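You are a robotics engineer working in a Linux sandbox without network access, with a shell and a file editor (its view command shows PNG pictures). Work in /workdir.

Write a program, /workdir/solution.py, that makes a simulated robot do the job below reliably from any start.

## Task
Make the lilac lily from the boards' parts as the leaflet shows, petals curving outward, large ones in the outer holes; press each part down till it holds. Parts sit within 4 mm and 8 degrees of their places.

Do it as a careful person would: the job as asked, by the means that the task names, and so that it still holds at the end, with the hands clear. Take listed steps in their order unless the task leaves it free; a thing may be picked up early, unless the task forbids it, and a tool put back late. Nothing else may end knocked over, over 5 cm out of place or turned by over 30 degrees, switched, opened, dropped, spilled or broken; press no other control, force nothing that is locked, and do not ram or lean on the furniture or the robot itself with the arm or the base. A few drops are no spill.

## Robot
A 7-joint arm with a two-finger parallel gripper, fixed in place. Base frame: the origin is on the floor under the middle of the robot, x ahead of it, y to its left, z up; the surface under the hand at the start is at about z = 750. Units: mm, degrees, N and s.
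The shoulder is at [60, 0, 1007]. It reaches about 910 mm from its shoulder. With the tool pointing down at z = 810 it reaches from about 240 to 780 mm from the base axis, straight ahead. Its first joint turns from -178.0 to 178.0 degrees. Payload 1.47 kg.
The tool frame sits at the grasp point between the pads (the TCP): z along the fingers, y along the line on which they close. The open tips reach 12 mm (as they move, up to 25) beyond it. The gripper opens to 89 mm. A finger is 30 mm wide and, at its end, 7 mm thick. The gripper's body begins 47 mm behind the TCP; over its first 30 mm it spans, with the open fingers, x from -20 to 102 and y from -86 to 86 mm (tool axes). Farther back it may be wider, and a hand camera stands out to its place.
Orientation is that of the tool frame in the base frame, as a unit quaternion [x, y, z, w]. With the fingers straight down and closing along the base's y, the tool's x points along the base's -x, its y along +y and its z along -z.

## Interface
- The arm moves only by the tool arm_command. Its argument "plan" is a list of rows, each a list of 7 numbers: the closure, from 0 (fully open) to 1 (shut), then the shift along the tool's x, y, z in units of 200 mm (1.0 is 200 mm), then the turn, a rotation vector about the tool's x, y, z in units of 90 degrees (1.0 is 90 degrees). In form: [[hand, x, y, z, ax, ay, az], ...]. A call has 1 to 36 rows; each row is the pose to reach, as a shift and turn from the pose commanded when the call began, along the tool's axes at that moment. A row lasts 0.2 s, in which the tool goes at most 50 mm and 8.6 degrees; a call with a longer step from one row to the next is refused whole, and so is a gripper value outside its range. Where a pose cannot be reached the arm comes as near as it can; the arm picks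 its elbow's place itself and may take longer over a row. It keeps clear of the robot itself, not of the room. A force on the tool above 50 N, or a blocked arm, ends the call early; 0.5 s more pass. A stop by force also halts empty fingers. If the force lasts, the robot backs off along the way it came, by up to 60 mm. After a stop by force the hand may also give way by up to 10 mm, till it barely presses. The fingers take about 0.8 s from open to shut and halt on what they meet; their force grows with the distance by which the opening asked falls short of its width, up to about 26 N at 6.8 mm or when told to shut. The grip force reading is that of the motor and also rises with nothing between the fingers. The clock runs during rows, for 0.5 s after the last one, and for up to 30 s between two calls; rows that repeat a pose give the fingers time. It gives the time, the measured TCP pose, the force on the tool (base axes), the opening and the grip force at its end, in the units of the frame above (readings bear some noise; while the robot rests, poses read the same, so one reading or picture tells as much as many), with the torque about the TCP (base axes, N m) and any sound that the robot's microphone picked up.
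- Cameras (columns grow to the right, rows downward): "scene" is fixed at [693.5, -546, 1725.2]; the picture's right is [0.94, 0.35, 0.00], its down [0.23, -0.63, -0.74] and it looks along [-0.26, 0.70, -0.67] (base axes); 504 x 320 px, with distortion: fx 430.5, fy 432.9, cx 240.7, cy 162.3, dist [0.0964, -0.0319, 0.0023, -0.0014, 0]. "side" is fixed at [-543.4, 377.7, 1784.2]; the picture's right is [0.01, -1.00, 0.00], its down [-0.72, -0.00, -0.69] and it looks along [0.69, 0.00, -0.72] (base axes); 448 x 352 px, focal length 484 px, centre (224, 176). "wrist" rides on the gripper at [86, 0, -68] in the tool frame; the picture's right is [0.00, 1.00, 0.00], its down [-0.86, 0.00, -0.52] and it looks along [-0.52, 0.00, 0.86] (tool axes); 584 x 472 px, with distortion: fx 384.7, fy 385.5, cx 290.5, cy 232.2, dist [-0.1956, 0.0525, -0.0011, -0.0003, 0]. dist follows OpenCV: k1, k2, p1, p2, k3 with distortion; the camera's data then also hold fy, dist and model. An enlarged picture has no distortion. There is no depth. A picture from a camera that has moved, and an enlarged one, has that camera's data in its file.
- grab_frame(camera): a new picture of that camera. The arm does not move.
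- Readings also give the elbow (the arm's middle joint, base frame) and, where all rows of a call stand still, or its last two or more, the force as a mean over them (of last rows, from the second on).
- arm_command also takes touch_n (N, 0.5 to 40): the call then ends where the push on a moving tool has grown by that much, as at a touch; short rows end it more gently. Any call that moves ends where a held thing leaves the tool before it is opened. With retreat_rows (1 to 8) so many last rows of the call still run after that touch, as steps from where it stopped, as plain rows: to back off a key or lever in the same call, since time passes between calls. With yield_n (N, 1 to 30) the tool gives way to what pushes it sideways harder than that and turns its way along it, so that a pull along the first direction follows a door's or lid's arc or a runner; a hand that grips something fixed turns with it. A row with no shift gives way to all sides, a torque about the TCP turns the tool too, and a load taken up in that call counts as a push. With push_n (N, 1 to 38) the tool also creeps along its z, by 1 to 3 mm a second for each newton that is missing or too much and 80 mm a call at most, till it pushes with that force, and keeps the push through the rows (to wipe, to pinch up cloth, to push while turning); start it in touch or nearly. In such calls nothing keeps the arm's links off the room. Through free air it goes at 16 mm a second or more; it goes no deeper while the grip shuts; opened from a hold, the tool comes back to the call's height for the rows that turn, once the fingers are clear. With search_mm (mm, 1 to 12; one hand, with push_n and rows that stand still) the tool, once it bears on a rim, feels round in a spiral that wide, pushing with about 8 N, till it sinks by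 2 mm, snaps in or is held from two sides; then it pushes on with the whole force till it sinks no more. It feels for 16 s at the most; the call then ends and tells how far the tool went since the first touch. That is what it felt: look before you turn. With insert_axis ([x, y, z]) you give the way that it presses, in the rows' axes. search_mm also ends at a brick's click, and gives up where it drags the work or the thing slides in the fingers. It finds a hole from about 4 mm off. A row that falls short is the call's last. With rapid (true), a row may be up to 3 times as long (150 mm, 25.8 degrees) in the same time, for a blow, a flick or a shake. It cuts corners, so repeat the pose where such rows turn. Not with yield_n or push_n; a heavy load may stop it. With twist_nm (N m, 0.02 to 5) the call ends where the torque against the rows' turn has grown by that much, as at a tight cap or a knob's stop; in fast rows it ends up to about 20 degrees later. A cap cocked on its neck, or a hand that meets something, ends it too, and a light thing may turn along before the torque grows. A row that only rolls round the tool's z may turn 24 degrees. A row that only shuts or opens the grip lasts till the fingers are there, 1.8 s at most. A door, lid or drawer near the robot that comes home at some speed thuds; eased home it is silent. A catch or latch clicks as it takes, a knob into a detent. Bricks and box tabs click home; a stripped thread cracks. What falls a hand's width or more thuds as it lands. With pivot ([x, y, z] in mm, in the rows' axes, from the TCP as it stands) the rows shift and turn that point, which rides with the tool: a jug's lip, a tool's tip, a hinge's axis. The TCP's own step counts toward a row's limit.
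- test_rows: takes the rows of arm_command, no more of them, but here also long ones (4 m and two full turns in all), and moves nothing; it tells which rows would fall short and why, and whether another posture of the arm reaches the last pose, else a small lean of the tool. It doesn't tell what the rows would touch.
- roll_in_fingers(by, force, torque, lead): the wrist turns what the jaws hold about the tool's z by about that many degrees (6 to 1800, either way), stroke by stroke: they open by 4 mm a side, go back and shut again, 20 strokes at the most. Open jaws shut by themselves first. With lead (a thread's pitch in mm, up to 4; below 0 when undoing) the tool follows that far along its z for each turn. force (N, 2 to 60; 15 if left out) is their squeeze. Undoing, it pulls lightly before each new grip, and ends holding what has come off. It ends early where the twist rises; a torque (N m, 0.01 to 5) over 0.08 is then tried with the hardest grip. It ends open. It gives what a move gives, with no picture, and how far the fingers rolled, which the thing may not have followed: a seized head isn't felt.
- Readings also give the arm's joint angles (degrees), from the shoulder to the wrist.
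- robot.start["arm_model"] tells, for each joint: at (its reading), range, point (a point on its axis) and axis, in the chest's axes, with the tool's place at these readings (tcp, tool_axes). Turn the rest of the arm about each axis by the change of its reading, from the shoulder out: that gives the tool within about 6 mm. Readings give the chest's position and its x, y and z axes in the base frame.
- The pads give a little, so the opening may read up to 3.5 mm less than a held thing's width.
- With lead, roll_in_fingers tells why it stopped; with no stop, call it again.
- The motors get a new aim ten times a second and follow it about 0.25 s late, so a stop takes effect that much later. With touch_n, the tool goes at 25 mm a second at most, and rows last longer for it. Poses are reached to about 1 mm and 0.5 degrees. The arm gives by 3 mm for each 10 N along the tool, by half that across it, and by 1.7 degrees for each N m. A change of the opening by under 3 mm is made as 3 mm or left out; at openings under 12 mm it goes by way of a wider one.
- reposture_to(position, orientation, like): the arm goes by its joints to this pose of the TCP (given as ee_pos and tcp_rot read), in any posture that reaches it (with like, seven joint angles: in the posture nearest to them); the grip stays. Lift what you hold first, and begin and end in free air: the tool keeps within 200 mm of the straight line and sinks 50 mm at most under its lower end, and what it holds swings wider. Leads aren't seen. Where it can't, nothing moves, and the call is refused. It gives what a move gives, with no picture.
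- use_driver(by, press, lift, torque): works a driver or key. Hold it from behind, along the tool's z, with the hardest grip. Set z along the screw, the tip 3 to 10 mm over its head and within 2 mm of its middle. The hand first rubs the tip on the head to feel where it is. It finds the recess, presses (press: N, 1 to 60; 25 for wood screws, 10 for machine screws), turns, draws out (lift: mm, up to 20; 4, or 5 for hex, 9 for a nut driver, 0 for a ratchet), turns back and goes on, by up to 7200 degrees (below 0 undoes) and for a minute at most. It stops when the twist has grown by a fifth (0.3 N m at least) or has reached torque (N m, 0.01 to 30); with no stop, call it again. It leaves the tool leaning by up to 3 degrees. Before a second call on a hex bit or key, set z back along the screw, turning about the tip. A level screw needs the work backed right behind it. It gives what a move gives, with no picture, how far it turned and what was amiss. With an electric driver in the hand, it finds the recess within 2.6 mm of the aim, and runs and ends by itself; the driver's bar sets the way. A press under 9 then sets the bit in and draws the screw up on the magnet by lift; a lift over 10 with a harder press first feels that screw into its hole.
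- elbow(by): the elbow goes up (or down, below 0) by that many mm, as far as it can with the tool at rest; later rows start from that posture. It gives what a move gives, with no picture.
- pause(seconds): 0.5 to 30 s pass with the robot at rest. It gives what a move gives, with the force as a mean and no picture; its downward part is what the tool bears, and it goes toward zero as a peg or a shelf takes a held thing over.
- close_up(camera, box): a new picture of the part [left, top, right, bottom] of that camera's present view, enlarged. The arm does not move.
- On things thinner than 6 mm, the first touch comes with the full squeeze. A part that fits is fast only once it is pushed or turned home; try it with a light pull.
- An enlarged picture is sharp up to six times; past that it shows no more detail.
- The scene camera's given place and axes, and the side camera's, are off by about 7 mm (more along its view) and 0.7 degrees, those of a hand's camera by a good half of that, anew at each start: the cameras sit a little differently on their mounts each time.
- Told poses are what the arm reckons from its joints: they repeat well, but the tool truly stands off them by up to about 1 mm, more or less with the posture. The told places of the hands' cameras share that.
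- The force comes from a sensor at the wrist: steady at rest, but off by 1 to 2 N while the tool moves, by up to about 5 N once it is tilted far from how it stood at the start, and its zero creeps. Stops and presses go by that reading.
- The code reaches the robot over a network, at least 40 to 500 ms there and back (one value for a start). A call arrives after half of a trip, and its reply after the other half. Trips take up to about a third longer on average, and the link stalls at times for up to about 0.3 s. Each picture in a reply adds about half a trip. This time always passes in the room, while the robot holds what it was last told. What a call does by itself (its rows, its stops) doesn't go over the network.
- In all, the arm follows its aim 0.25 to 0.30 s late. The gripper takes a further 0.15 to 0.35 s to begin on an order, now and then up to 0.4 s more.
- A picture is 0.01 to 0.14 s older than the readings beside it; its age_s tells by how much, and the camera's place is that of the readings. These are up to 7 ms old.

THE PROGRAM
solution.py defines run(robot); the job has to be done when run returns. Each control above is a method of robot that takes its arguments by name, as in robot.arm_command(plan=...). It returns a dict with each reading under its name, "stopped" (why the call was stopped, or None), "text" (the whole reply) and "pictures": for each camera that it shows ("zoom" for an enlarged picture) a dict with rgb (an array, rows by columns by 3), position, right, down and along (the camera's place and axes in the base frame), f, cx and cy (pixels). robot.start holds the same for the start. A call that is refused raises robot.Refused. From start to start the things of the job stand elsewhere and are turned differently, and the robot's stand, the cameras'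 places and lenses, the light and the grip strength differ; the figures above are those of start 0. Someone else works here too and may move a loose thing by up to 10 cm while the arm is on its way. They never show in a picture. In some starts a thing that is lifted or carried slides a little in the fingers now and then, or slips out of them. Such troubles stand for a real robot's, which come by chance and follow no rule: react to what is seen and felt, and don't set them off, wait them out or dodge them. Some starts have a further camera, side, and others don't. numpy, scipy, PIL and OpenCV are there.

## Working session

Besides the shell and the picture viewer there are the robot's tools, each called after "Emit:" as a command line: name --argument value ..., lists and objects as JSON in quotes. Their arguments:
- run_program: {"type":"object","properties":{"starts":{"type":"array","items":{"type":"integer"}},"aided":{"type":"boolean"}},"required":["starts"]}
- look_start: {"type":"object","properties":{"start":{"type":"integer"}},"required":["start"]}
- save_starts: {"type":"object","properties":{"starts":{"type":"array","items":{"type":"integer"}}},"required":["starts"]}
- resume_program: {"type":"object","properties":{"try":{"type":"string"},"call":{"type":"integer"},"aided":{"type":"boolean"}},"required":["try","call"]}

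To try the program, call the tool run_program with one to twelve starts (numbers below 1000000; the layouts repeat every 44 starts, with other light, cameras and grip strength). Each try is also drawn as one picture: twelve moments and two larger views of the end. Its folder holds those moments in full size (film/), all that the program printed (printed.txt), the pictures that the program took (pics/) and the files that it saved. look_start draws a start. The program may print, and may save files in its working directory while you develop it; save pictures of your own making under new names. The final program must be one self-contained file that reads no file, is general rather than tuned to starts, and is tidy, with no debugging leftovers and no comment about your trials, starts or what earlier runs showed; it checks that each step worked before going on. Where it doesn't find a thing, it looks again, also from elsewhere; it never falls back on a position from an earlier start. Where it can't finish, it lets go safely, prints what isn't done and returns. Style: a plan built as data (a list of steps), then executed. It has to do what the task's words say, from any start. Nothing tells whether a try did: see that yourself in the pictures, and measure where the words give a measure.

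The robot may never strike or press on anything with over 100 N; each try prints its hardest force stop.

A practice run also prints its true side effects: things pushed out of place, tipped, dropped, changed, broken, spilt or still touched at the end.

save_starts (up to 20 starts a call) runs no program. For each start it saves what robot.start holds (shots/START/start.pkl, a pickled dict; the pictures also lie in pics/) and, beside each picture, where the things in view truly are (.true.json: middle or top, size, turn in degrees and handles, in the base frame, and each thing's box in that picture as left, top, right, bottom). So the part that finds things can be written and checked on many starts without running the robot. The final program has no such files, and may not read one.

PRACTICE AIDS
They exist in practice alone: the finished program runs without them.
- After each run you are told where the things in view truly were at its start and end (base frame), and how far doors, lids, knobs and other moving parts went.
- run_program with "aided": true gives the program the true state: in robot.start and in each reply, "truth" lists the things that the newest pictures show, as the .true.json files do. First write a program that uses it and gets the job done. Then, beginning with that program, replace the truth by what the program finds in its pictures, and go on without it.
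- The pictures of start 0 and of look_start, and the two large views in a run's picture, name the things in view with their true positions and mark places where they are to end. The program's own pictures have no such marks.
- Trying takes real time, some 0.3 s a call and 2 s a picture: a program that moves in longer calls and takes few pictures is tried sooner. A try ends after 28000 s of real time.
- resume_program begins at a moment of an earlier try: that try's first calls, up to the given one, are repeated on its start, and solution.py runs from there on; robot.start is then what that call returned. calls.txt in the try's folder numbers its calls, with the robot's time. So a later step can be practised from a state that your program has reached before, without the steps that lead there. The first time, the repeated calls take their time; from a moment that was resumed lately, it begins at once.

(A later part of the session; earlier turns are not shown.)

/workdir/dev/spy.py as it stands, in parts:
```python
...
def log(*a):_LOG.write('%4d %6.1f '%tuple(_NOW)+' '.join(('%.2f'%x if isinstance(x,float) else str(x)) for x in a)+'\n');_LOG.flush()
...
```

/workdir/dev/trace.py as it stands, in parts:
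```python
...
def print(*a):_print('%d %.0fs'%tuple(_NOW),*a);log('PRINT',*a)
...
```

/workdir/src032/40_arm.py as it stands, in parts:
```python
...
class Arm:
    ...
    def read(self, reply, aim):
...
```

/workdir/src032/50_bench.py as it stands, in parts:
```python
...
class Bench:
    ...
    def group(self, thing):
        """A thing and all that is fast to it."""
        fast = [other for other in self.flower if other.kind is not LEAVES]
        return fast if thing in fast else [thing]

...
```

```bash
cd /workdir && cat src/70_planner.py
```

```text
# ---------------------------------------------------------------- choosing grips and seats

HOVER = 10      # the gap over a seat at which a part is lined up
LIFT = 60       # a part is lifted by this much before it is carried
APPROACH = 70   # the hand takes a last look from this far behind a grip
HANDY = 105     # a pick that costs more than this is awkward
CROWDED = 260   # within this distance the flower may be in the hand's way

# play: the fingers open at least this much wider than a part. room: the least gap around the hand.
Leeway = namedtuple("Leeway", "play room")
ROOMY, TIGHT = Leeway(8, 1.5), Leeway(4, 0.2)


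class Seat(namedtuple("Seat", "base spot turn depth final cost", defaults=[0, False, 0])):
    """A place for a part on a base; the part goes on or in by `depth`."""

    @property
    def pose(self):
        base = self.base.pose
        return shift(apply(base, self.spot)) @ spin(2, heading(base[:3, 0])) @ self.turn


Pick = namedtuple("Pick", "cost part grip opening posture seat")
Placing = namedtuple("Placing", "cost seat posture")

# Which way may be up, in a part's own frame, when it is set on the table; the handiest ways first.
# From the last of them, petals and leaves tip over onto their sides.
PETAL_RESTS = [[(1, -0.45, 0.3), (-1, -0.45, 0.3), (0, -1, 0.6)],
               [(side * x, y, z) for side in (1, -1)
                for x, y, z in ((1, 0.3, -0.1), (0.8, 0.4, 0.5), (0.5, 0.3, 0.8))]]
RESTS = {LARGE: PETAL_RESTS, SMALL: PETAL_RESTS, CALYX: [[Z], [X, Y, -X, -Y]],
         LEAVES: [[Z], [(0, 1, 0.25), (0, -1, 0.25)], [(1, 0, 0.1), (-1, 0, 0.1)]]}


def pick_pose(part, grip):
    """Where the tool goes for a grip, and how wide the part is between the fingers there."""
    tool, skin = part.pose @ grip.hold, part.skin
    if grip.rolls:
        pinched = apply(tool, between_pads(skin, tool, grip.width))
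        roll = untwist(aligning(tool[:3, 1], tool[:3, 1] * [1, 1, 0]))
        tool = about(pinched[pinched[:, 2].argmin()], twist(roll / max(1, length(roll) / 50))) @ tool
    local = apply(inverse(tool), skin)
    across = np.r_[0, local[(abs(local[:, 0]) < 17) & (local[:, 2] < tip_depth(16) + 2), 1]]
    return tool @ shift((across.min() + across.max()) / 2 * Y), min(np.ptp(across), OPEN - ROOMY.play)


def closed_opening(grip):
    return max(grip.shut, 0.7 * grip.width)


def release_opening(kind, grip, at_home):
    """Between the large petals, the fingers only ease off a small one."""
    return grip.width + (24 if grip.rolls else -1 if at_home and kind is SMALL else 5)


class Planner:
    """Finds a grip on a part and a seat for it that the arm has room and reach for."""

    def __init__(self, bench, step, part, leeway=ROOMY, in_bloom=False):
        self.bench, self.step, self.part, self.leeway = bench, step, part, leeway
        points = bench.space([part], in_bloom).points
        x, y, z = apply(inverse(part.pose), points).T
        pin = (np.hypot(x, y) < 5) & (z > 3) & (z < 19) & (part.kind is LEAVES)
        self.space, self.on_pin = Space(points[~pin]), pin.any()
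        self.homeless, self.trials = set(), 0
        self.own = Space(part.kind.shape.skin)

    def destinations(self, up):
        """Lists of seats, best first, for a part that lay with `up` on top."""
        yield self.final_seats() if self.part.kind is self.step.part else []
        yield [] if self.part.kind in (LEAVES, CALYX) else self.stands()
        yield from self.rests(up)

    def rests(self, up):
        handier = True
        for ups in RESTS.get(self.part.kind, []):
            handier = handier and between(np.array(ups), up).min() > 45
            yield sum(map(self.free_spots, ups), []) if handier else []
        yield self.free_spots(up)

    def final_seats(self):
        step, bench = self.step, self.bench
        base = bench.the(step.base)
        offset = heading(bench.the(step.facing).pose[:3, 0]) - heading(base.pose[:3, 0])
        seats = [Seat(base, spot, spin(2, offset + yaw), step.depth, True) for spot, yaw in step.places]
        taken = [thing.pose[:3, 3] for thing in bench.things
                 if thing.kind is step.part and thing is not self.part]
        return [seat for seat in seats if all(length(seat.pose[:3, 3] - at) > 12 for at in taken)]

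    def stands(self):
        """The free holes of the boards."""
        seats, skin = [], self.own.points[::5]
        for base in map(self.bench.the, (STEM_BOARD, PETAL_BOARD)):
            around = self.bench.space([self.part, base])
            holes = [Seat(base, hole - 15 * Z, spin(2, yaw), 16.5)
                     for hole in base.kind.shape.holes for yaw in range(0, 360, 20)]
            seats += [seat for seat in holes if around.part_gap(apply(seat.pose, skin)) > 8]
        return seats

    def free_spots(self, up):
        """Spots on the bare table, beside and between the boards."""
        base, turn = self.bench.the(PETAL_BOARD), aligning(up, Z) @ shift(-self.part.kind.shape.middle)
        turn = shift(-apply(turn, self.own.points)[:, 2].min() * Z) @ turn
        places = apply(self.bench.row, RESTING_SPOTS)
        beside, overhead = (self.space.tree.query(places + height * Z)[0] for height in (0, 150))
        cost = (0.1 * abs(length(places[:, :2]) - 520) - beside.clip(0, 70) - 0.4 * overhead.clip(0, 120)
                - 0.3 * length(places - self.bench.the(HOLDER).middle).clip(0, CROWDED)
                - 0.3 * RESTING_SPOTS[:, 1].clip(None, 30) + 0.03 * length(places - self.part.middle))
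        spots = apply(inverse(base.pose), places)
        seats = [Seat(base, spot + drop * Z, spin(2, yaw) @ turn, cost=drop)
                 for spot in spots[cost.argsort()[:4:3]] for drop in (1, 12, 25) for yaw in range(0, 360, 45)]
        return [seat._replace(cost=seat.cost + 25 * max(0, self.foot_first(seat.pose) + 0.4))
                for seat in seats]

    def foot_first(self, pose):
        """How much a part's foot points at the robot; so laid, it is hard to grip for standing it up."""
        return unit(pose[:3, :3] @ self.part.kind.shape.middle)[:2] @ unit(pose[:2, 3])

    @cached_property
    def rough_grips(self):
        return rough_grips(self.part)

    def best_pick(self, seats, avoid):
        """The best grip on the part for these seats, if possible unlike those to avoid."""
        if not seats:
            return None
        part, ups = self.part, np.unique(np.round([seat.turn[2, :3] for seat in seats], 3), axis=0)
        grips = [grip for grip in grips_of(part.kind) + ([] if seats[0].depth else self.rough_grips)
                 if self.suits(grip, seats[0])]
        holds, rolls = np.array([grip.hold for grip in grips]), [grip.rolls for grip in grips]
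        tools = part.pose @ holds
        first, slant = between(tools[:, :3, 2], -Z), abs(tools[:, 2, 1])
        last = between(holds[:, None, :3, 2], -ups).min(1)
        hides_foot = (holds[:, :3, 0] * holds[:, :3, 3]).sum(1) > 5
        tries = sum(turn_between(holds, other.hold @ spin(2, flip)) < 12
                    for other in avoid for flip in (0, 180))
        costs = ([grip.cost for grip in grips] + 0.15 * first + (first - 48).clip(0) + 0.3 * last
                 + (last - 60).clip(0) + 25 * slant ** 2 + 25 * hides_foot * bool(seats[0].depth)
                 + 25 * tries)
        usable = (first < 65) & (last < 100) & (slant < np.where(rolls, 0.85, 0.7)) & (tries < 4)
        self.trials = 0
        return cheapest([(costs[k], grips[k]) for k in np.flatnonzero(usable)],
                        lambda cost, grip: self.pick(cost, grip, part, seats), 4)

    def suits(self, grip, seat):
        clamps_pin = self.on_pin and grip.shut < 0.8 * grip.width
        return grip.serves >= (HOME if seat.final else STAND if seat.depth else MOVE) and not clamps_pin

    def pick(self, cost, grip, part, seats):
        if id(grip) in self.homeless if seats[0].final else self.trials > 600:
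            return None
        space, (tool, width), (play, least) = self.space, pick_pose(part, grip), self.leeway
        opening, shut, joints = width + play, closed_opening(grip), self.bench.arm.joints
        if min(hand_height(tool, opening), hand_height(tool, shut)) < 1.5:
            return None
        room = space.hand_gap(tool, opening, APPROACH, closing=part.kind is not LEAVES)
        if (room < least or space.hand_gap(tool, shut) < least
                or self.own.hand_gap(inverse(part.pose) @ tool, opening) < least):
            return None
        posture = space.posture(tool @ shift(-APPROACH * Z), joints, [tool, shift(LIFT * Z) @ tool])
        if posture is None:
            return None
        placing = self.best_placing(seats, grip, posture, 2)
        if not placing:
            self.homeless.update([id(grip)] * seats[0].final)
            return None
        if not any(space.route(posture, q, NARROW) for q in (tucked(posture), joints)):
            self.trials += 50
            return None
        cost += (2 * max(0, 4 - room) + 0.3 * awkwardness(posture) + 0.02 * abs(posture - joints).max()
                 + placing.cost)
        wider = min(OPEN, opening + 6)
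        has_room = space.hand_gap(tool, wider, APPROACH) >= min(room, 4) and hand_height(tool, wider) > 1
        return Pick(cost, part, grip, wider if has_room else opening, posture, placing.seat)

    def best_placing(self, seats, grip, posture, patience=6):
        options, start = [], forward(posture)[0]
        for seat in seats:
            tool = seat.pose @ grip.lead
            backward = -tool[:2, 2] @ unit(tool[:2, 3])
            if self.suits(grip, seat) and (seat.depth or abs(tool[2, 1]) < 0.85):
                brink = self.bench.brink(apply(seat.pose, self.part.kind.shape.middle))
                options.append((15 * max(0, backward + 0.3) + 0.02 * turn_between(tool, start) + 0.1 * brink
                                + 0.015 * length((tool - start)[:3, 3]) + seat.cost, seat, tool))
        return cheapest(options, lambda *option: self.placing(*option, grip, posture), patience)

    def placing(self, cost, seat, tool, grip, near):
        space, hover = self.space, shift((seat.depth + HOVER) * Z)
        opening = release_opening(self.part.kind, grip, seat.final)
        height, least = hand_height(tool, opening), self.leeway.room
        if height < least or not len(postures(hover @ tool)):
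            return None
        self.trials += 1
        room = space.hand_gap(tool, opening, APPROACH)
        if (room < least or space.hand_gap(hover @ tool, grip.width) < least
                or space.posture(hover @ tool, near, [tool]) is None):
            return None
        cost += 4 * max(0, 6 - room) + 0.8 * max(0, 25 - height) * bool(seat.depth)
        back = max(space.way_out(tool, opening), self.own.way_out(grip.lead, opening))
        skin, inward = apply(hover @ seat.pose, self.own.points[::4]), -unit(tool[:3, 3] * [1, 1, 0])
        for entry in (20 * Z, 45 * Z, 20 * Z + 60 * inward, 20 * Z + 70 * seat.pose[:3, 1],
                      75 * Z + 60 * inward, 80 * Z):
            way = np.linspace(0.2, 1, 9)[:, None, None] * entry + skin
            start = shift(entry) @ hover @ tool
            if (space.part_room(way[-1]) > 15 and space.hand_room(start, grip.width) > 15
                    and space.part_room(way.reshape(-1, 3)) > 2):
                posture = space.posture(start, near, [hover @ tool, tool, tool @ shift(-back * Z)])
                if posture is not None:
                    cost += 0.3 * awkwardness(posture) + 0.02 * abs(posture - near).max()
                    return Placing(cost, seat, posture)
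        return None
```

```bash
cd /workdir && cat > tools/fp.py <<'E'
# final presses: one line each
import sys,glob,re,numpy as np
rows=[]
for d in sorted(glob.glob('runs/'+sys.argv[1])):
    L=open(d+'/log.txt').read().split('\n');cur=None;gw=None;w=None;w0=None;tw=None;m=None
    for l in L:
        if '< choose_pick' in l or '< clearing' in l:
            kind=l.split('choose_pick ')[1].split('@')[0];gw=float(re.search(r' w ([\d.]+) open',l).group(1));w0=None
        x=re.search(r'\] w ([\d.]+) ',l)
        if x and 'choose_pick' not in l:w=float(x.group(1))
        if 'fit_in_hand' in l:m=float(l.split('fit_in_hand')[1].split()[0])
        if '< check_hold' in l:
            tw=np.array(re.search(r'\[(.*?)\]',l).group(1).split(),float)
            if w0 is None:w0=w
        if '> line_up' in l:cur=dict(run=d[5:],call=l.split()[0],kind=kind,n=0) if 'final=True' in l else None
        if cur and '< lower' in l:cur.update(w=w,tw=tw,m=m,h=l.split()[-1],gw=gw,w0=w0)
        if cur and 'push_n' in l and 'tw' in cur:
            f=float(re.search(r"push_n'?: ([\d.]+)",l).group(1))
            if f>10:cur['n']+=1;cur['w1']=w
        if cur and ('< inspect' in l or 'PRINT' in l):
            cur['res']='ok' if 'inspect True' in l else l.split(None,2)[2][:50];rows.append(cur);cur=None
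import pickle;pickle.dump(rows,open('/tmp/fp.pkl','wb'))
for k in ('large petal','small petal','stem','calyx','stamen bunch','leaf pair'):
    r=[x for x in rows if x['kind']==k and 'tw' in x];ok=[x for x in r if x['res']=='ok']
    if not ok:continue
    P=lambda v:np.round(np.percentile(v,[0,5,50,95,100]),2)
    print(k,len(ok),'/',len(r),'w/gw',P([x['w']/x['gw'] for x in ok]),'dw',P([x['w']-x['w0'] for x in ok]),'m',P([x['m'] for x in ok]),'\n   rx',P([abs(x['tw'][3]) for x in ok]),'rz',P([abs(x['tw'][5]) for x in ok]),'presses',np.bincount([x['n'] for x in ok]),'dw in press',P([x.get('w1',x['w'])-x['w'] for x in ok]))
    for x in r:
        if x['res']!='ok' or k[-5:]=='petal' and (abs(x['tw'][[3,5]]).max()>7 or abs(x['w']-x['w0'])>.7 or x['n']>1):print('    ',x['run'],x['call'],'gw',x['gw'],'w',x['w0'],x['w'],x.get('w1'),'m',x['m'],'h',x['h'],x['tw'],x['n'],x['res'])
E
python tools/fp.py '03[012]_start*'
```

```text
large petal 71 / 73 w/gw [0.46 0.46 0.46 0.47 0.48] dw [-0.4  0.   0.   0.   0.4] m [0.49 0.64 0.73 0.8  0.83] 
   rx [0.   0.1  0.8  3.45 9.7 ] rz [0.   0.1  0.7  3.85 7.  ] presses [ 0 71] dw in press [0.   0.   0.   0.65 0.8 ]
     030_start29 173 gw 37.3 w 17.3 17.3 16.3 m 0.47 h -0.0 [ 0.5 -0.7  0.8 -3.1  0.1 -2.4] 2 PRINT large petal: it did not snap in
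     030_start4 269 gw 37.3 w 17.2 17.2 17.2 m 0.76 h 2.5 [ 0.1  1.7  0.9  9.7 -0.5  7. ] 1 ok
     032_start15 331 gw 37.3 w 17.0 15.5 5.2 m 0.74 h 0.2 [-0.7  2.4  0.3 14.   2.2  7. ] 2 PRINT large petal: it did not snap in
     032_start27 306 gw 37.3 w 17.2 17.2 17.2 m 0.73 h 4.0 [ 0.7  3.  -0.   7.6 -0.7  4.1] 1 ok
small petal 69 / 77 w/gw [0.46 0.47 0.48 0.49 0.49] dw [-0.4  -0.18  0.    0.    0.  ] m [0.33 0.61 0.74 0.82 0.87] 
   rx [0.1 0.1 0.9 3.2 4.7] rz [0.   0.1  0.8  3.96 5.5 ] presses [ 0 69] dw in press [0.  0.  0.  0.4 0.6]
     031_start2 632 gw 27.1 w 12.9 12.9 12.9 m 0.6 h 1.1 [ 1.7 -0.4  1.1 -0.8 -4.2  0.3] 1 < inspect False [-0.7 -3.1  1.6 -2.5  0.9  9.7] up
     031_start52 758 gw 27.1 w 12.7 12.7 None m 0.82 h 8.4 [ 0.1  0.2  0.4 -0.9  0.3 -1.3] 0 PRINT small petal: it did not find the hole
     031_start9 702 gw 27.1 w 13.2 13.2 None m 0.73 h 8.3 [ 0.2  1.1  0.5  0.4 -0.4 -1.6] 0 PRINT small petal: it did not find the hole
     032_start18 618 gw 27.1 w 13.2 13.2 13.2 m 0.63 h 2.3 [ 0.6 -0.4  0.3  0.1 -0.3 -2.5] 1 < inspect False [ 3.2  4.5 -0.2  3.5 -3.2 -1. ] up
     032_start19 402 gw 27.1 w 13.3 13.3 13.3 m 0.72 h 2.7 [ 0.   0.4 -0.1  1.   0.2  0. ] 1 < inspect False [ -0.4 -11.9  10.7 -12.3   6.1   4
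     032_start26 484 gw 27.1 w 12.9 12.9 None m 0.66 h 13.1 [-0.  -0.2  2.3  0.4 -1.7  0.1] 0 PRINT small petal: it did not find the hole
     032_start26 500 gw 27.1 w 12.9 12.9 12.9 m 0.61 h 1.2 [-0.4 -0.   2.1 -0.1 -1.1 -0.6] 1 < inspect False [ 2.5 -1.1 -6.4  4.8 -0.  49.1] up
     032_start27 562 gw 27.1 w 3.2 3.2 3.2 m 0.42 h 6.0 [-4.  -0.  -2.  -2.2 15.5 -3.7] 2 PRINT small petal: it did not snap in
stem 24 / 24 w/gw [0.93 0.97 0.99 1.03 1.03] dw [-0.4  0.   0.   0.   0. ] m [0.69 0.78 0.82 0.86 0.86] 
   rx [0.1  0.1  0.25 0.3  0.5 ] rz [0.1  0.2  1.2  2.84 3.1 ] presses [ 0 24] dw in press [-0.5 -0.4  0.   0.   0.4]
calyx 24 / 24 w/gw [0.99 0.99 1.   1.   1.  ] dw [0. 0. 0. 0. 0.] m [0.5  0.58 0.76 0.85 0.89] 
   rx [0.   0.12 0.6  1.85 2.3 ] rz [0.   0.   0.25 1.65 4.2 ] presses [ 0 24] dw in press [-0.3  0.   0.   0.   0. ]
stamen bunch 23 / 25 w/gw [1.01 1.02 1.05 1.07 1.08] dw [-0.6 -0.3  0.   0.   0. ] m [0.07 0.1  0.18 0.32 0.39] 
   rx [0.   0.01 0.3  0.98 2.  ] rz [0.1  0.21 0.9  3.76 5.8 ] presses [ 0 23] dw in press [-0.4  -0.27  0.    0.    0.  ]
     031_start1 701 gw 19.8 w 21.1 20.1 20.1 m 0.03 h -0.1 [-7.6 -0.3  5.9  1.6 47.6  2.3] 2 PRINT stamen bunch: it did not snap in
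     031_start1 735 gw 19.8 w 21.1 20.1 20.1 m 0.26 h -1.0 [-7.6 -0.3  5.9  1.6 47.6  2.3] 2 PRINT stamen bunch: it did not snap in
leaf pair 24 / 24 w/gw [0.66 0.67 0.89 0.92 0.92] dw [-0.4 -0.3  0.   0.   0. ] m [0.69 0.73 0.82 0.88 0.88] 
   rx [0.   0.02 0.6  6.05 7.1 ] rz [ 0.    0.    0.25  6.69 10.6 ] presses [24] dw in press [0. 0. 0. 0. 0.]
```

```bash
cd /workdir && python tools/lg.py 032_start18 618 700 | cut -c1-190 | head -70
```

```text
618 > line_up calyx [0 -10 20] final=True up [0 0 100] yaw -180
621 in_hand 0.64 sc 0.49 small err[0.2 0.9 -0.7] tilt 1/0 yaw -56/-56
621 fit confirm 0.77 [0.1 0.2 0 0 0 -0] small err[0.6 1.5 -0.8] tilt 0/0 yaw 61/62
625 in_hand 0.66 sc 0.48 small err[0.6 -0.3 -0.5] tilt 1/1 yaw -57/-56
625 fit confirm 0.74 [0 -0.6 0.5 0 0 0] small err[0.6 0.8 -0.3] tilt 0/0 yaw 61/62
630 in_hand 0.63 sc 0.48 small err[1.3 -0.2 -1] tilt 1/2 yaw -57/-56
630 fit confirm 0.73 [0 -0.1 0.3 0 0 -0] small err[0.6 0.7 -0] tilt 0/0 yaw 61/62
630 < insert [0.6 0.2 7.9]
631 r5 {touch_n: 4} [627.6 278.2 1008.7] F [0.1 0.2 1.3] w 13.20 25.80 TOUCH
631 < lower False h 2.3
632 r6 {push_n: 16.5} [629.5 279.1 1006.8] F [-1.4 0.1 15.6] w 13.20 25.90 snap
633 r1 [629.2 279.1 1006.8] F [-0.5 0.6 10.8] w 13.20 25.50
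634 r1 [629.3 279 1006.8] F [0.4 0.6 6.3] w 13.20 25.80
635 r1 [629.4 278.8 1006.8] F [0.4 1.1 5.1] w 13.20 26.00
636 r1 [629.1 279 1006.8] F [0.8 0.6 3] w 13.20 25.50
642 fit confirm 0.70 [-0.1 -0.1 0.1 0 0 0] small err[1.7 0.4 -0.3] tilt 1/0 yaw -57/-56
642 fit inspect 0.57 small err[-0.2 1.2 -0] tilt 1/0 yaw -57/-56
650 < find_again holder err[-0.1 1.1 -0.4] tilt 0/0 yaw 1/-9
650 fit inspect 0.72 small err[1.7 0.3 -0.3] tilt 5/0 yaw -58/-56
650 < inspect False [3.2 4.5 -0.2 3.5 -3.2 -1] up [5.5 6.2 99.7] cpu 1.9
650 < choose_pick small@[626 274 915] cost 76/23 up [5.5 6.2 99] hold [0 8 93] z [0 50 -86] w 27 open 35 tilt 34
665 in_hand 0.63 sc 0.47 small err[-0.7 -1.6 -0.4] tilt 1/0 yaw -58/-56
667 < find_again holder err[-0.1 1.1 -0.4] tilt 0/0 yaw 1/-9
668 > line_up calyx [0 -10 20] final=True up [0 0 100] yaw -180
671 in_hand 0.68 sc 0.47 small err[0.8 2.4 -0.1] tilt 3/2 yaw -56/-54
671 fit confirm 0.65 [-0.1 0.1 -0.1 0 0 -0.1] small err[0.5 0.6 0.1] tilt 0/0 yaw 61/62
675 in_hand 0.62 sc 0.47 small err[-0.1 -0.5 -0.4] tilt 2/1 yaw -57/-56
675 fit confirm 0.73 [0 -0.3 0.1 0 0 -0.2] small err[0.6 0.3 0.1] tilt 0/0 yaw 61/62
680 in_hand 0.78 sc 0.48 small err[0.1 0.3 -0.8] tilt 2/2 yaw -57/-56
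680 fit confirm 0.75 [0.2 0.2 0.1 0 0 0.2] small err[0.8 0.4 0.3] tilt 0/0 yaw 61/62
680 < insert [1.2 1 7.6]
681 r5 {touch_n: 4} [626.7 278.2 1012.1] F [0 0.1 0.4] w 13.20 25.30 TOUCH
681 < lower False h 1.4
682 r6 {push_n: 15.9} [627.2 279.6 1010.4] F [0.3 -0.6 15.5] w 13.20 26.20 snap
683 r1 [627.1 279.3 1010.4] F [0.8 0.2 9.2] w 13.20 25.40
684 r1 [627 278.5 1010.4] F [1 1 4.9] w 13.20 25.70
685 r1 [627.3 278.9 1010.3] F [0.2 0.1 4.1] w 13.20 25.40
692 fit confirm 0.71 [-0.3 0 -0.1 0 0 -0.1] small err[1 0.6 -0.7] tilt 2/0 yaw -58/-56
692 fit inspect 0.78 small err[-1.3 1 -0.4] tilt 2/0 yaw -54/-56
692 < inspect True [-1.3 -0.9 0.8 -1.1 1.3 3.2] up [-2.3 -1.8 100]
692 < carry_out ======== small None cpu 15.2
692 < choose_pick stamen bunch@[772 -26 759] cost 26/0 up [-0.3 0.3 100] hold [-3.2 0.9 104] z [25 -6.7 -96] w 19 open 34 tilt 15
697 fit pick_up 0.65 [-0.7 -1 -0.7 1.3 -0.7 -1.5] stamen bunch err[1 1 0.2] tilt 2/2 yaw -30/-33
```

```bash
cd /workdir && python tools/lg.py 032_start19 410 450 | cut -c1-190 | head -40; echo; python tools/lg.py 032_start26 484 570 | cut -c1-190 | head -80
```

```text
414 in_hand 0.72 sc 0.48 small err[-0.4 -0.4 -0.3] tilt 1/1 yaw -90/-88
414 fit confirm 0.79 [0.2 0.1 0 0 0 0] large err[-0.2 -0.3 -0.7] tilt 0/0 yaw 91/90
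414 < insert [0.3 0.1 8.4]
415 r6 {touch_n: 4} [415.9 -174.9 1008.3] F [-0.4 -0.5 0.8] w 13.30 25.50 TOUCH
415 < lower False h 2.7
416 r6 {push_n: 16.0} [417.7 -175.1 1006.4] F [-0.9 0.6 16.2] w 13.30 25.60 snap
417 r1 [417.2 -175.2 1006.5] F [0.1 0.1 8.9] w 13.30 26.00
418 r1 [416.8 -174.6 1006.5] F [0.5 -0.5 4.3] w 13.30 25.90
419 r1 [416.6 -174.3 1006.5] F [0.9 -1 2.7] w 13.30 26.00
425 fit confirm 0.78 [-0.2 -0.1 0 0 0 0.1] large err[0.6 -0.4 0.3] tilt 0/0 yaw 91/90
425 fit inspect 0.74 small err[-1.1 -0.8 0.2] tilt 14/14 yaw -86/-84
425 < inspect False [-0.4 -11.9 10.7 -12.3 6.1 4.5] up [-11.3 -20.9 97.1]
425 < choose_pick small@[390 -174 926] cost 41/23 up [-11 -20 97] hold [0 8 93] z [0 50 -86] w 27 open 35 tilt 19
439 in_hand 0.79 sc 0.47 small err[-1.4 -2.5 0.9] tilt 14/14 yaw -80/-84
439 < check_hold [-0.5 1.1 -0.1 1.9 1.1 -5.5]
441 < find_again holder err[-0.2 0.5 -0.8] tilt 0/0 yaw 1/23
442 > line_up calyx [9.1 5.2 20] final=True up [0 0 100] yaw -60
445 in_hand 0.80 sc 0.47 small err[-0.8 -2.4 0.5] tilt 4/3 yaw -90/-93
445 < check_hold [-1.3 1.7 0.3 3.3 1.4 -5.6]
445 fit confirm 0.76 [-0.1 0.1 0 0 0 -0] large err[0.5 -0.3 0.3] tilt 0/0 yaw 91/90
449 in_hand 0.80 sc 0.48 small err[-1.1 -2 0.2] tilt 2/3 yaw -91/-92
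449 fit confirm 0.79 [0.1 -0.1 0.1 0 0 -0.1] large err[0.6 -0.3 0.4] tilt 0/0 yaw 91/90

484 > line_up calyx [-9.1 5.2 20] final=True up [0 0 100] yaw 60
487 in_hand 0.78 sc 0.48 small err[1.1 0.6 0.8] tilt 0/0 yaw -77/-76
487 fit confirm 0.82 [0.1 0.2 0 0 0 -0.2] small err[0.6 0.4 0.6] tilt 0/0 yaw 44/44
491 in_hand 0.66 sc 0.48 small err[2.6 -0.3 -0.1] tilt 2/0 yaw -75/-75
491 fit confirm 0.81 [0.1 -0.2 0 0 0 -0.1] small err[0.7 0.3 0.6] tilt 0/0 yaw 44/44
493 r10 {touch_n: 3} [456.8 233.7 1017.6] F [0.9 0 -0.9] w 12.90 28.10 TOUCH
493 < lower False h 13.1
496 in_hand 0.61 sc 0.48 small err[2 -0.2 0.2] tilt 0/1 yaw -75/-75
496 fit confirm 0.82 [-0.6 0.1 -0.1 0 0 0.1] small err[1 0.3 0.5] tilt 0/0 yaw 44/44
497 PRINT small: it did not find the hole
499 < find_again holder err[-0.2 0.5 -0.4] tilt 0/0 yaw -2/-54
500 > line_up calyx [-9.1 5.2 20] final=True up [0 0 100] yaw 60
503 in_hand 0.74 sc 0.48 small err[0.8 0.3 -0.4] tilt 1/2 yaw -75/-75
503 fit confirm 0.81 [0.5 -0.1 0.1 0 0 -0.1] small err[0.5 0.3 0.5] tilt 0/0 yaw 44/44
507 in_hand 0.71 sc 0.48 small err[1.8 -0.1 0.4] tilt 1/1 yaw -76/-76
507 fit confirm 0.80 [0.1 0 0 0 0 0] small err[0.6 0.2 0.5] tilt 0/0 yaw 44/44
512 in_hand 0.61 sc 0.48 small err[1.9 0.2 -0.3] tilt 0/1 yaw -76/-76
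512 fit confirm 0.80 [-0.6 -0.2 -0.1 0 0 0] small err[0.9 0 0.5] tilt 0/0 yaw 44/44
512 < insert [1.3 0.5 8]
513 r6 {touch_n: 4} [456.8 233.4 1005.2] F [1.4 0.5 1] w 12.90 28.00 TOUCH
513 < lower False h 1.2
514 r6 {push_n: 16.0} [457.6 234.6 1003.9] F [0.3 -2 15.6] w 12.90 27.60 snap
515 r1 [457.1 234.3 1004] F [1.5 -0.6 9.3] w 12.90 27.50
516 r1 [457.3 233.8 1004] F [1.3 0 5] w 12.90 28.20
517 r1 [457 233.5 1004.1] F [1.3 0.1 4.3] w 12.90 27.80
518 r1 [456.9 233.8 1004.1] F [1.5 -0.2 2.8] w 12.90 27.50
521 r1 [427.7 226.7 1055.6] F [-0.1 0.1 -0.4] w 88.80 0.10 thud, thud
524 fit confirm 0.82 [0.6 0.5 0.1 0 0 0] small err[0.5 0.5 0.6] tilt 0/0 yaw 44/44
524 fit inspect 0.26 small err[10 -19.9 1.8] tilt 10/0 yaw 104/44
532 < find_again holder err[0.4 0.8 -0.2] tilt 0/0 yaw -2/-54
532 fit inspect 0.05 small err[-11.5 5.8 -5.6] tilt 5/0 yaw -26/-76
532 < inspect False [2.5 -1.1 -6.4 4.8 0 49.1] up [3.4 7.4 99.7] cpu 5.0
532 < choose_pick small@[634 335 762] cost 73/27 up [0.9 96 -24] hold [-0.7 50 90] z [-0.8 -96 -27] w 6.9 open 22 tilt 30 cpu 3.7
540 r1 [633.1 234.1 792.1] F [-1.7 -1.8 3.2] w 5.30 25.70
541 r3 [633.5 233.4 793.1] F [-2.2 -2.8 4.8] w 5.30 26.90
545 < find_again holder err[0.4 0.8 -0.2] tilt 0/0 yaw -2/-54
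547 > line_up board [-20 140 1.3] final=False up [78 39 48] yaw 71
549 r4 {touch_n: 4} [298.6 488.2 803.8] F [0.4 0.5 -0.1] w 3.10 25.00 TOUCH
555 fit inspect 0.12 small err[1.8 -14.8 26.6] tilt 71/78 yaw 24/123
563 < find_again board err[0.5 1.2 -0.1] tilt 0/0 yaw -46/-46
563 fit inspect 0.06 small err[-6.4 -12.8 29.3] tilt 68/78 yaw 20/123
563 < inspect False [-0.5 15.6 -3.9 15 1.2 -5.7] up [72.4 57.9 37.6] cpu 1.8
563 < choose_pick small@[374 534 753] cost 83/17 up [-84 -50 20] hold [-18 4.9 55] z [81 -11 -56] w 9.7 open 33 tilt 28 cpu 2.3
```

```bash
cd /workdir && python tools/lg.py 032_start19 419 423 v | cut -c1-190; echo; python tools/lg.py 032_start26 518 522 v | cut -c1-190; grep -h "choose_pick" runs/032_start26/log.txt | awk '$1>440 && $1<490' | cut -c1-250;  grep -h "choose_pick" runs/032_start19/log.txt | awk '$1>360 && $1<410' | cut -c1-250; echo; grep -c pop runs/03[012]_*/log.txt; grep -h -B2 pop runs/03[012]_*/log.txt | cut -c1-150
```

```text
419 r1 [416.6 -174.3 1006.5] F [0.9 -1 2.7] w 13.30 26.00
420 r1 [416 -174.5 1005.2] F [0 -0.2 -0.6] w 26.00 0.10
421 r4 [404.3 -174.7 1043.4] F [0 -0.2 0.2] w 26.00 0.20 pop
422 r1 [404.4 -174.8 1043.4] F [0 -0.3 0.1] w 88.70 0.00

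518 r1 [456.9 233.8 1004.1] F [1.5 -0.2 2.8] w 12.90 27.50
519 r1 [455.9 233.6 1002.5] F [-0.3 0.1 -0.3] w 26.00 0.40
520 r6 [427.5 226.7 1055.6] F [-0.3 0.2 -0.3] w 26.00 1.10 pop
521 r1 [427.7 226.7 1055.6] F [-0.1 0.1 -0.4] w 88.80 0.10 thud, thud
 464  489.1 < choose_pick small petal@[204.6 433.4 759.8] err[1.1 1.6 0.1] tilt 6/5 yaw 69/69 cost 56/10 up [-2.4 -9.5 99.5] hold [-0.   4.9 85.8] z [  0.   50.  -86.6] w 27.1 open 41 tilt 25 
 383  413.7 < choose_pick small petal@[352.2 163.2 759.7] err[ 0.2 -0.3  0.7] tilt 6/6 yaw -9/-8 cost 53/16 up [  0.3 -10.9  99.4] hold [ 0.  13.5 89.4] z [  0.   25.9 -96.6] w 27.1 open 41 tilt 9 cpu 2.0

runs/030_start16/log.txt:0
runs/030_start29/log.txt:0
runs/030_start4/log.txt:0
runs/030_start8/log.txt:0
runs/031_start1/log.txt:0
runs/031_start11/log.txt:0
runs/031_start12/log.txt:0
runs/031_start2/log.txt:1
runs/031_start3/log.txt:0
runs/031_start5/log.txt:0
runs/031_start52/log.txt:0
runs/031_start9/log.txt:0
runs/032_start13/log.txt:0
runs/032_start14/log.txt:0
runs/032_start15/log.txt:0
runs/032_start18/log.txt:1
runs/032_start19/log.txt:1
runs/032_start20/log.txt:0
runs/032_start21/log.txt:0
runs/032_start22/log.txt:0
runs/032_start23/log.txt:0
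runs/032_start25/log.txt:0
runs/032_start26/log.txt:1
runs/032_start27/log.txt:0
 667  724.5   . rows 1 {} [ 475.3  337.5 1011.8] F [-0.3  0.5  1. ] w 12.90 28.00   
 668  725.7   . rows 3 {} [ 475.3  337.5 1011.8] F [-0.4  0.4  1.2] w 12.90 28.00   
 669  727.1   . rows 3 {} [ 475.7  337.4 1023.4] F [-0.4  0.2  0.5] w 12.90 27.80 pop  
--
 659  960.4   . rows 1 {} [ 626.6  279.6 1010.8] F [0.2 0.2 1.1] w 13.20 25.80   
 660  961.9   . rows 3 {} [ 626.6  279.6 1010.8] F [0.3 0.3 0.8] w 13.20 25.60   
 661  963.5   . rows 3 {} [ 627.2  279.6 1022.9] F [-0.4  0.4  0.6] w 13.20 25.90 pop  
--
 419  451.1   . rows 1 {} [ 416.6 -174.3 1006.5] F [ 0.9 -1.   2.7] w 13.30 26.00   
 420  452.3   . rows 1 {} [ 416.  -174.5 1005.2] F [ 0.  -0.2 -0.6] w 26.00 0.10   
 421  453.7   . rows 4 {} [ 404.3 -174.7 1043.4] F [ 0.  -0.2  0.2] w 26.00 0.20 pop  
--
 518  540.4   . rows 1 {} [ 456.9  233.8 1004.1] F [ 1.5 -0.2  2.8] w 12.90 27.50   
 519  541.8   . rows 1 {} [ 455.9  233.6 1002.5] F [-0.3  0.1 -0.3] w 26.00 0.40   
 520  543.6   . rows 6 {} [ 427.5  226.7 1055.6] F [-0.3  0.2 -0.3] w 26.00 1.10 pop  
```

```bash
cd /workdir && grep -n -A3 "def release_opening" src030/70* src031/70* src031b/70*; grep -n -A22 "def hand_boxes" src/*.py | cut -d- -f3-; grep -n -A8 "def blade\b\|def blade(" src/20*; grep -n "_BLADE =" -A2 src/20*
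```

```text
src030/70_planner.py:52:def release_opening(grip):
src030/70_planner.py-53-    return grip.width + (24 if grip.rolls else 5)
src030/70_planner.py-54-
src030/70_planner.py-55-
--
src031/70_planner.py:52:def release_opening(grip):
src031/70_planner.py-53-    return grip.width + (24 if grip.rolls else 5)
src031/70_planner.py-54-
src031/70_planner.py-55-
--
src031b/70_planner.py:52:def release_opening(grip):
src031b/70_planner.py-53-    return grip.width + (24 if grip.rolls else 5)
src031b/70_planner.py-54-
src031b/70_planner.py-55-
src/10_geometry.py:171:def hand_boxes(opening):
    """The +y half of the hand as boxes in the tool frame, each with the room that it is given."""
    y, z = opening / 2, tip_depth(opening)
    boxes = np.array([
        [-15, y, z - 38, 15, y + 6.5, z, 0],                  # pad
        [-8, y + 6, z - 42, 8, y + 13.5, z - 7, 0],           # finger
        [-14, y + 2, z - 75, 14, y + 20, z - 40, 1],          # knuckles
        [-12, y + 2, z - 75, 12, y + 28, z - 51, 1],
        [-7, 20, z - 98, 7, 0.8 * y + 55, z - 60, 2],         # outer link
        [-26, -50, -80, 26, 50, -47, 3],                      # body
        [-37, -52, -160, 37, 52, -80, 6],
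        [-57, -17, -125, 0, 17, -80, 6],                      # plug
        [72, -17, -85, 101, 17, -57, 4],                      # camera
        [0, -17, -125, 114, 17, -76, 4]])
    return boxes[:, :3], boxes[:, 3:6], boxes[:, 6]


def hand_corners(opening):
    """The corners of the hand's boxes, by side and box; the last four of each are toward +x."""
    low, high, _ = hand_boxes(opening)
    half = np.array([list(product(*zip(a - [2, 0.5, 2], b + 2))) for a, b in zip(low, high)])
    return np.array([half, half * [1, -1, 1]])

44:    def blade(self, blade, yaw=0):
45-        """A curved, cupped blade with round edges that grows upward and toward +y."""
46-        spine, normal = blade_spine(blade)
47-        width, across = np.array(blade.widths), np.linspace(-1, 1, 5)
48-        cup = blade.cup[0] * width + blade.cup[1] * width ** 2 / 10
49-        sheet = (spine[:, None] + np.outer(width, across)[..., None] * X
50-                 + np.outer(cup, across ** 2)[..., None] * normal[:, None])
51-        a = np.arange(8)[:, None] * np.pi / 4
52-        pile = 1.04 * blade.pile * (np.cos(a) * X + np.sin(a) * normal[:, None, None])
85:LARGE_BLADE = Blade((-0.57, 22.23), 89.97, (66.87, 20.77, 23.71), 2.36, (0.31, 0.03),
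86-                    (1.7, 5.7, 9.1, 11.9, 14.3, 15.5, 15.9, 16.2, 16.1, 14.8, 12.3, 8.0, 1.3))
87:SMALL_BLADE = Blade((-0.1, 23.6), 76.23, (83.29, -13.64, 9.53), 2.45, (0.36, -0.04),
88-                    (1.7, 4.2, 6.4, 8.1, 9.8, 10.7, 10.9, 11.0, 11.0, 10.0, 8.4, 5.3, 0.8))
89:LEAF_BLADE = Blade((7.49, 4.0), 63.16, (44.64, 7.47, 59.24), 2.5, (0, 0.29),
90-                   (0, 2.9, 4.7, 6.4, 7.9, 8.6, 8.9, 9.0, 8.9, 8.0, 6.6, 4.3, 0.6))
91-PEG = [(1.9, 0), (2.7, 1), (2.7, 9), (2.7, 18.6), (3.9, 19.2), (3.9, 21.2), (2.7, 22)]
```

```bash
cd /workdir && cat dev/at.py; cat src/50_bench.py
```

```text
__name__='x';exec(open('/workdir/tools/ov.py').read())
from functools import lru_cache
@lru_cache(2)
def RS(run):return replies(run),states(run)
def bench_at(run,i,first=False):
    R,S=RS(run);st=[s for s in S if s[0]<=i][-1]
    if first:st=[s for s in S if s[0]==st[0]][0]
    rb=Replay(R,0);b=Bench(rb,[s.part for s in PLAN]);b.arm.read(next(R[j][2] for j in range(i,-1,-1) if 'gripper_width' in R[j][2]),np.eye(4))
    b.things=things(st);b.flower=[b.things[k] for k in st[3]];b.leaflet=next(s for s in S if s[4] is not None)[4][1]
    fence(b)
    for c in [b.wrist]+b.fixed:c.mount[:]=st[1][c.name]
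    if st[5] is not None:b.held=b.things.pop();b.held.follow(b.arm.tool)
    return b
def step_of(kind):return next(s for s in PLAN if s.part is kind)

# ---------------------------------------------------------------- what is on the table

def board_pattern(x, y):
    return 2 * ((abs(x) < 120) & (abs(y) < 75)) - 1 * ((abs(x) < 140) & (abs(y) < 95))


def holder_pattern(x, y):
    return 2 * (np.hypot(x, y) < 55) - 1 * (np.hypot(x, y) < 75)


def leaflet_pattern(x, y):
    return (y < 90) * (2 * ((abs(x) < 140 + 0.15 * y) & (y > 0)) - 1 * ((abs(x) < 175) & (y > -30)))


def within(centre, radius):
    return lambda points: length((points - centre)[..., :2]) < radius


def surroundings(point, radius):
    """Points that mark out a flat space around a point."""
    return np.vstack([point + spin(2, range(0, 360, 30))[:, :3, :3] @ [radius, 0, z] for z in (-20, 60)])


def viewpoints(point, distance, tool, views):
    """Tool poses that look at a point; those that are handy and unlike earlier views cost least."""
    bearing, elevation, roll = np.array(list(product(
        range(0, 360, 30), (82, 70, 58, 46, 34), range(0, 360, 30)))).T
    cameras = (shift(point) @ spin(2, bearing) @ spin(1, 270 - elevation) @ spin(2, roll)
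               @ shift(-distance * Z))
    tools = cameras @ inverse(CAMERA)
    cost = between(tools[:, :3, 2], -Z) + 0.15 * turn_between(tools, tool)
    for view in views:
        cost += 4 * np.maximum(0, 48 - between(cameras[:, :3, 2], point - view.pose[:3, 3]))
    return zip(cost, tools)


def cheapest(options, judge, patience):
    """Judges (cost, ...) options, cheap ones first, until so many have passed; returns the best."""
    passed = []
    for option in sorted(options, key=lambda option: option[0]):
        if len(passed) == patience or any(best.cost < option[0] + 3 for best in passed):
            break
        passed += filter(None, [judge(*option)])
    return min(passed, key=lambda best: best.cost, default=None)


Stance = namedtuple("Stance", "cost posture")

# In the frame of the row of boards (x to the right, y to the back): the room that is left to the craft
# supplies and the desk lamp around the work place, and the spots inside it where a part may be laid.
KEEP_OUT = np.vstack([Shape().box((-700, 215, 0), (800, 500, 45), 20).skin,
                      Shape().box((520, -130, 0), (800, 215, 45), 20).skin,
                      Shape().turned([(160, 290), (160, 480)], 48).skin[::7] + [-550, 270, 0]])
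RESTING_SPOTS = np.array([(x, y, 0) for x, y in product(range(-480, 331, 30), range(-30, 141, 17))
                          if x > -290 or y < 60])
BLOOM = Shape().turned([(70, 90), (85, 270)], 32).skin[::3]     # the finished flower over its holder
NARROW = 25     # the opening of empty fingers where there is little room


class Bench:
    """Keeps track of the things on the table, and takes the hand safely among them."""

    def __init__(self, robot, kinds):
        self.arm = Arm(robot)
        self.kinds = kinds
        self.wrist = Camera(self.arm, "wrist")
        self.fixed = [Camera(self.arm, name) for name in robot.start["pictures"] if name != "wrist"]
        self.things, self.flower = [], []
        self.held = self.lost_at = self.row = None
        self.leaflet = self.keep_out = np.zeros((0, 3))
        tops = [camera.lens["position"] for camera in self.fixed]
        self.masts = np.vstack([np.linspace([*top[:2], TABLE], top, 60) for top in tops])

    def the(self, kind):
        return next(thing for thing in self.flower + self.things if thing.kind is kind)

    def loose_parts(self):
        return [thing for thing in self.things
                if thing.kind.freedom is LOOSE and thing not in self.flower]

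    def space(self, without=(), in_bloom=False):
        return Space(np.vstack([self.masts, self.leaflet, self.keep_out]
                               + [apply(thing.pose, BLOOM) for thing in self.flower[:in_bloom]]
                               + [thing.skin for thing in self.things if thing not in without]))

    def brink(self, points):
        """How far into the strip along the table's near edge a part may land that falls from the points."""
        local = apply(inverse(self.row), points)
        return (0.3 * local[..., 2] - local[..., 1] - 40).clip(0)

    def hazard(self, start, end, middle):
        """The same on average for a held part's middle, on the way between two postures."""
        tools = forward(np.linspace(start, end, 9))[0]
        return self.brink(tools[..., :3, :3] @ middle + tools[..., :3, 3]).mean(0)

    def travel(self, q):
        """Goes to a posture; tells whether there was a way."""
        arm = self.arm
        load = apply(inverse(self.held.tool), self.held.skin[::5]) if self.held else None
        space = self.space()
        if not self.held and arm.asked > NARROW + 10 and (
                space.hand_room(forward(q)[0], arm.opening) < 15
                or not space.route(arm.joints, q, arm.opening)):
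            arm.fingers(NARROW)

        def room(tool):
            posture = track(arm.joints, tool)
            return -np.inf if posture is None else space.room_along(posture, posture, arm.opening, load)

        for _ in range(3):
            way = space.route(arm.joints, q, arm.opening, load, self.hazard)
            if way or room(arm.tool) > 15:
                break
            arm.move(max((shift(40 * unit(step)) @ arm.aim for step in (
                -arm.aim[:3, 2], Z, Z + X, Z - X, Z + Y, Z - Y)), key=room), 5, touch_n=5)
        if way and not all(arm.swing(posture) for posture in way):
            raise Setback("the arm was stopped on its way")
        return bool(way)

    def reaches(self, q):
        """Tries to go to a posture; tells whether the arm is there."""
        try:
            return q is not None and self.travel(q)
        except Setback:
            return False

    def open_wide(self):
        """Takes empty fingers out of the camera's view as far as there is room."""
        arm, space = self.arm, self.space()
        for opening in (OPEN, 65, 45):
            if not self.held and arm.asked < opening - 5 and space.hand_room(arm.tool, opening) > 6:
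                arm.fingers(opening)

    def views(self, points, cameras=None):
        """Views of the points as the arm stands, by all cameras unless some are named."""
        screens = np.c_[self.leaflet, np.full(len(self.leaflet), 12)]
        views = [camera.view(points, screens) for camera in cameras or [self.wrist, *self.fixed]]
        if self.held:
            self.held.follow(self.arm.tool)
            for view in views:
                view.hidden |= cv2.dilate(view.silhouette(self.held), None,
                                          iterations=int(2 * view.scale) + 1)
        return views

    def look_at(self, point, distance, views=()):
        """The given views and, if the arm can take it, one more from another side."""
        arm, space = self.arm, self.space()

        def judge(cost, tool):
            if tool[2, 3] > TABLE + 150 and space.hand_room(tool, OPEN, closing=True) > 15:
                q = space.posture(tool, arm.joints)
                if q is not None and awkwardness(q) < 30:
                    return Stance(cost + 0.2 * abs(q - arm.joints).max(), q)

        stance = cheapest(viewpoints(point, distance, arm.tool, views), judge, 12)
        if stance and self.reaches(stance.posture):
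            self.open_wide()
            return [*views, *self.views(surroundings(point, distance), [self.wrist])]
        return list(views)

    def overview(self, bearings):
        views = []
        for bearing in sorted(bearings, reverse=bool(heading(self.arm.tool[:3, 3]) > 15)):
            camera = spin(2, bearing) @ shift([450, 0, TABLE + 480]) @ spin(1, 170) @ spin(2, -90)
            if self.reaches(self.space().posture(camera @ inverse(CAMERA), self.arm.joints)):
                views += self.views(surroundings(apply(camera, 480 * Z), 600), [self.wrist])
        return views

    def take_stock(self):
        """Finds the boards, the holder and the leaflet, then the parts around the boards."""
        for bearings in ((-22, 12, 46), (-45, -15, 15, 45, 75), (-60, -30, 0, 30, 60, 90)):
            views = self.overview(bearings)
            if self.find_furniture(views):
                break
        else:
            raise Setback("the boards, the holder and the leaflet were not all found")
        boards = sorted(self.things[:2], key=lambda b: length(b.middle - self.arm.tool[:3, 3]))
        surveys = []
        for board, other in (boards, boards[::-1]):
            surveys.append(self.survey(board.middle, 400))
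            views += surveys[-1] + self.views(np.vstack([other.skin, self.the(HOLDER).skin]), self.fixed)
        for board, survey in zip(boards, surveys):
            self.find_again(board, survey[:-len(self.fixed)])
        calibrate([self.wrist], self.things, [v for v in views if v.mount is self.wrist.mount], 10)
        for camera in self.fixed:
            aim_roughly(camera.mount, boards, views)
        calibrate([self.wrist, *self.fixed], self.things, views, 10)
        for board, survey in zip(boards, surveys):
            for colour in (lilac,) if board.kind is PETAL_BOARD else (green, white):
                self.find_parts(colour, survey, board.middle, 270)
        calibrate([self.wrist, *self.fixed], self.things, views, 3)

    def find_furniture(self, views):
        """The petal board is to the left, the stem board to the right, the leaflet behind them."""
        in_reach, yaws = within(0, 850), range(0, 180, 4)
        score, first = find_patch(views, wood, 8, board_pattern, yaws, in_reach)
        if score < 0.3:
            return False
        score, second = find_patch(views, wood, 8, board_pattern, yaws, lambda points: (
            within(first[:3, 3], 650)(points) & ~within(first[:3, 3], 280)(points)
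            & in_reach(points) & ~within(0, 300)(points)))
        if score < 0.3:
            return False
        right, left = sorted([first, second], key=lambda pose: heading(pose[:3, 3]))
        row = shift((left + right)[:3, 3] / 2) @ spin(2, heading((right - left)[:3, 3]))
        score, holder = find_patch(views, pale, 16, holder_pattern, [0], within(row[:3, 3], 230))
        other_score, leaflet = find_patch(
            views, pale, 0, leaflet_pattern, heading(row[:3, 0]) + np.arange(-24, 25, 3),
            within(apply(row, 200 * Y), 220))
        if min(score, other_score) < 0.4:
            return False
        left, right = (pose @ spin(2, 180 * (pose[:3, 0] @ row[:3, 0] < 0)) for pose in (left, right))
        self.flower = [Thing(HOLDER, holder)]
        self.things = [Thing(PETAL_BOARD, left), Thing(STEM_BOARD, right), *self.flower]
        self.leaflet = apply(leaflet @ spin(0, -30), Shape().box((-152, -5, 0), (152, 10, 420), 12).skin)
        self.row, self.keep_out = row, apply(row, KEEP_OUT)
        return True

    def survey(self, point, distance):
        """Three views from the wrist, then one from each fixed camera."""
        views = []
        for _ in range(3):
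            views = self.look_at(point, distance, views)
        return views + self.views(surroundings(point, 0.6 * distance), self.fixed)

    def group(self, thing):
        """A thing and all that is fast to it."""
        fast = [other for other in self.flower if other.kind is not LEAVES]
        return fast if thing in fast else [thing]

    def confirm(self, base, views):
        """Refines the place of a board or of the flower; searches for it unless it is clearly there."""
        if Fit(self.group(base), views, self.things, SETTLED).solve(4) < 0.55:
            self.glance_at(base)

    def find_again(self, base, views):
        """Searches for a board, or for the flower, around where it was."""
        moved = self.flower if base in self.flower else [base]
        base, before = moved[0], Fit(moved, views, self.things, SETTLED)
        before.equations(1)
        if before.match > 0.6:
            return
        height, pattern = (16, holder_pattern) if base.kind is HOLDER else (8, board_pattern)
        yaws = heading(base.pose[:3, 0]) + np.arange(-44, 45, 4)
        score, found = find_patch(views, base.kind.colour, height, pattern, yaws,
                                  within(base.middle, 130))
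        turns = range(-60, 61, 20) if len(moved) > 2 else [0]
        changes = [np.eye(4)] + [(shift((found - base.pose)[:3, 3]) @ about(base.middle, spin(2, yaw))
                                  if base.kind is HOLDER else found @ inverse(base.pose))
                                 for yaw in turns if score > 0.3]
        trials = [[Thing(thing.kind, change @ thing.pose) for thing in moved] for change in changes]
        others = [thing for thing in self.things if thing not in moved]
        best = max((Fit(trial, views, others + trial) for trial in trials), key=lambda fit: fit.solve(10))
        if best.match > base.kind.likely and best.matched > 1.2 * before.matched + 20:
            for thing, copy in zip(moved, best.things):
                thing.pose = copy.pose

    def glance_at(self, base, cameras=None):
        """Looks, as the arm stands, whether a board or the flower has been moved."""
        group = self.group(base)
        points = np.vstack([surroundings(group[0].middle, 160), *(thing.skin for thing in group)])
        self.find_again(base, self.views(points, cameras))

    def forget(self, part):
        self.things.remove(part)
        self.flower = [thing for thing in self.flower if thing is not part]
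        self.lost_at = part.middle

    def find_parts(self, colour, views, centre, radius):
        """Checks the known parts of a colour near a spot, and looks there for the missing ones."""
        for part in self.loose_parts():
            if part.kind.colour is colour and within(centre, radius)(part.middle):
                shown = coloured_share(views, colour, part.skin)[1] > 1
                if shown.mean() > 0.7 and Fit([part], views, self.things).solve() < part.kind.likely:
                    self.forget(part)
        stand = self.the(STEM_BOARD)
        for kind, hole in zip((STEM, STAMENS), stand.kind.shape.holes):
            part = Thing(kind, stand.pose @ shift([*hole[:2], 8]))
            if kind in self.missing(colour) and Fit([part], views, self.things).solve() > kind.likely:
                self.things.append(part)
        if self.missing(colour):
            self.things += discover(self.missing(colour), views, centre, radius, self.things)

    def missing(self, colour):
        kinds = [kind for kind in self.kinds if kind.colour is colour]
        for thing in self.things:
            if thing.kind in kinds:
                kinds.remove(thing.kind)
        return kinds

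    def look_again(self, colour, spot, distance=260):
        views = self.survey(spot, distance)
        if len(views) > 1:
            for base in self.things[:3]:
                if within(spot, 130)(base.skin).mean() > 0.3:
                    self.find_again(base, views)
            self.find_parts(colour, views, spot, 0.6 * distance)

    def locate(self, kind):
        """The loose parts of a kind. If none is known, searches ever farther afield."""
        home, other = self.the(PETAL_BOARD), self.the(STEM_BOARD)
        if kind.colour is not lilac:
            home, other = other, home
        spots = [] if self.lost_at is None else [self.lost_at]
        spots += [home.middle, self.the(HOLDER).middle,
                  *apply(home.pose, list(product((-150, 150), (110, -110), [0]))), other.middle]
        for spot in spots:
            if not any(part.kind is kind for part in self.loose_parts()):
                self.look_again(kind.colour, np.r_[spot[:2], TABLE + 20], 330)
        return [part for part in self.loose_parts() if part.kind is kind]
```

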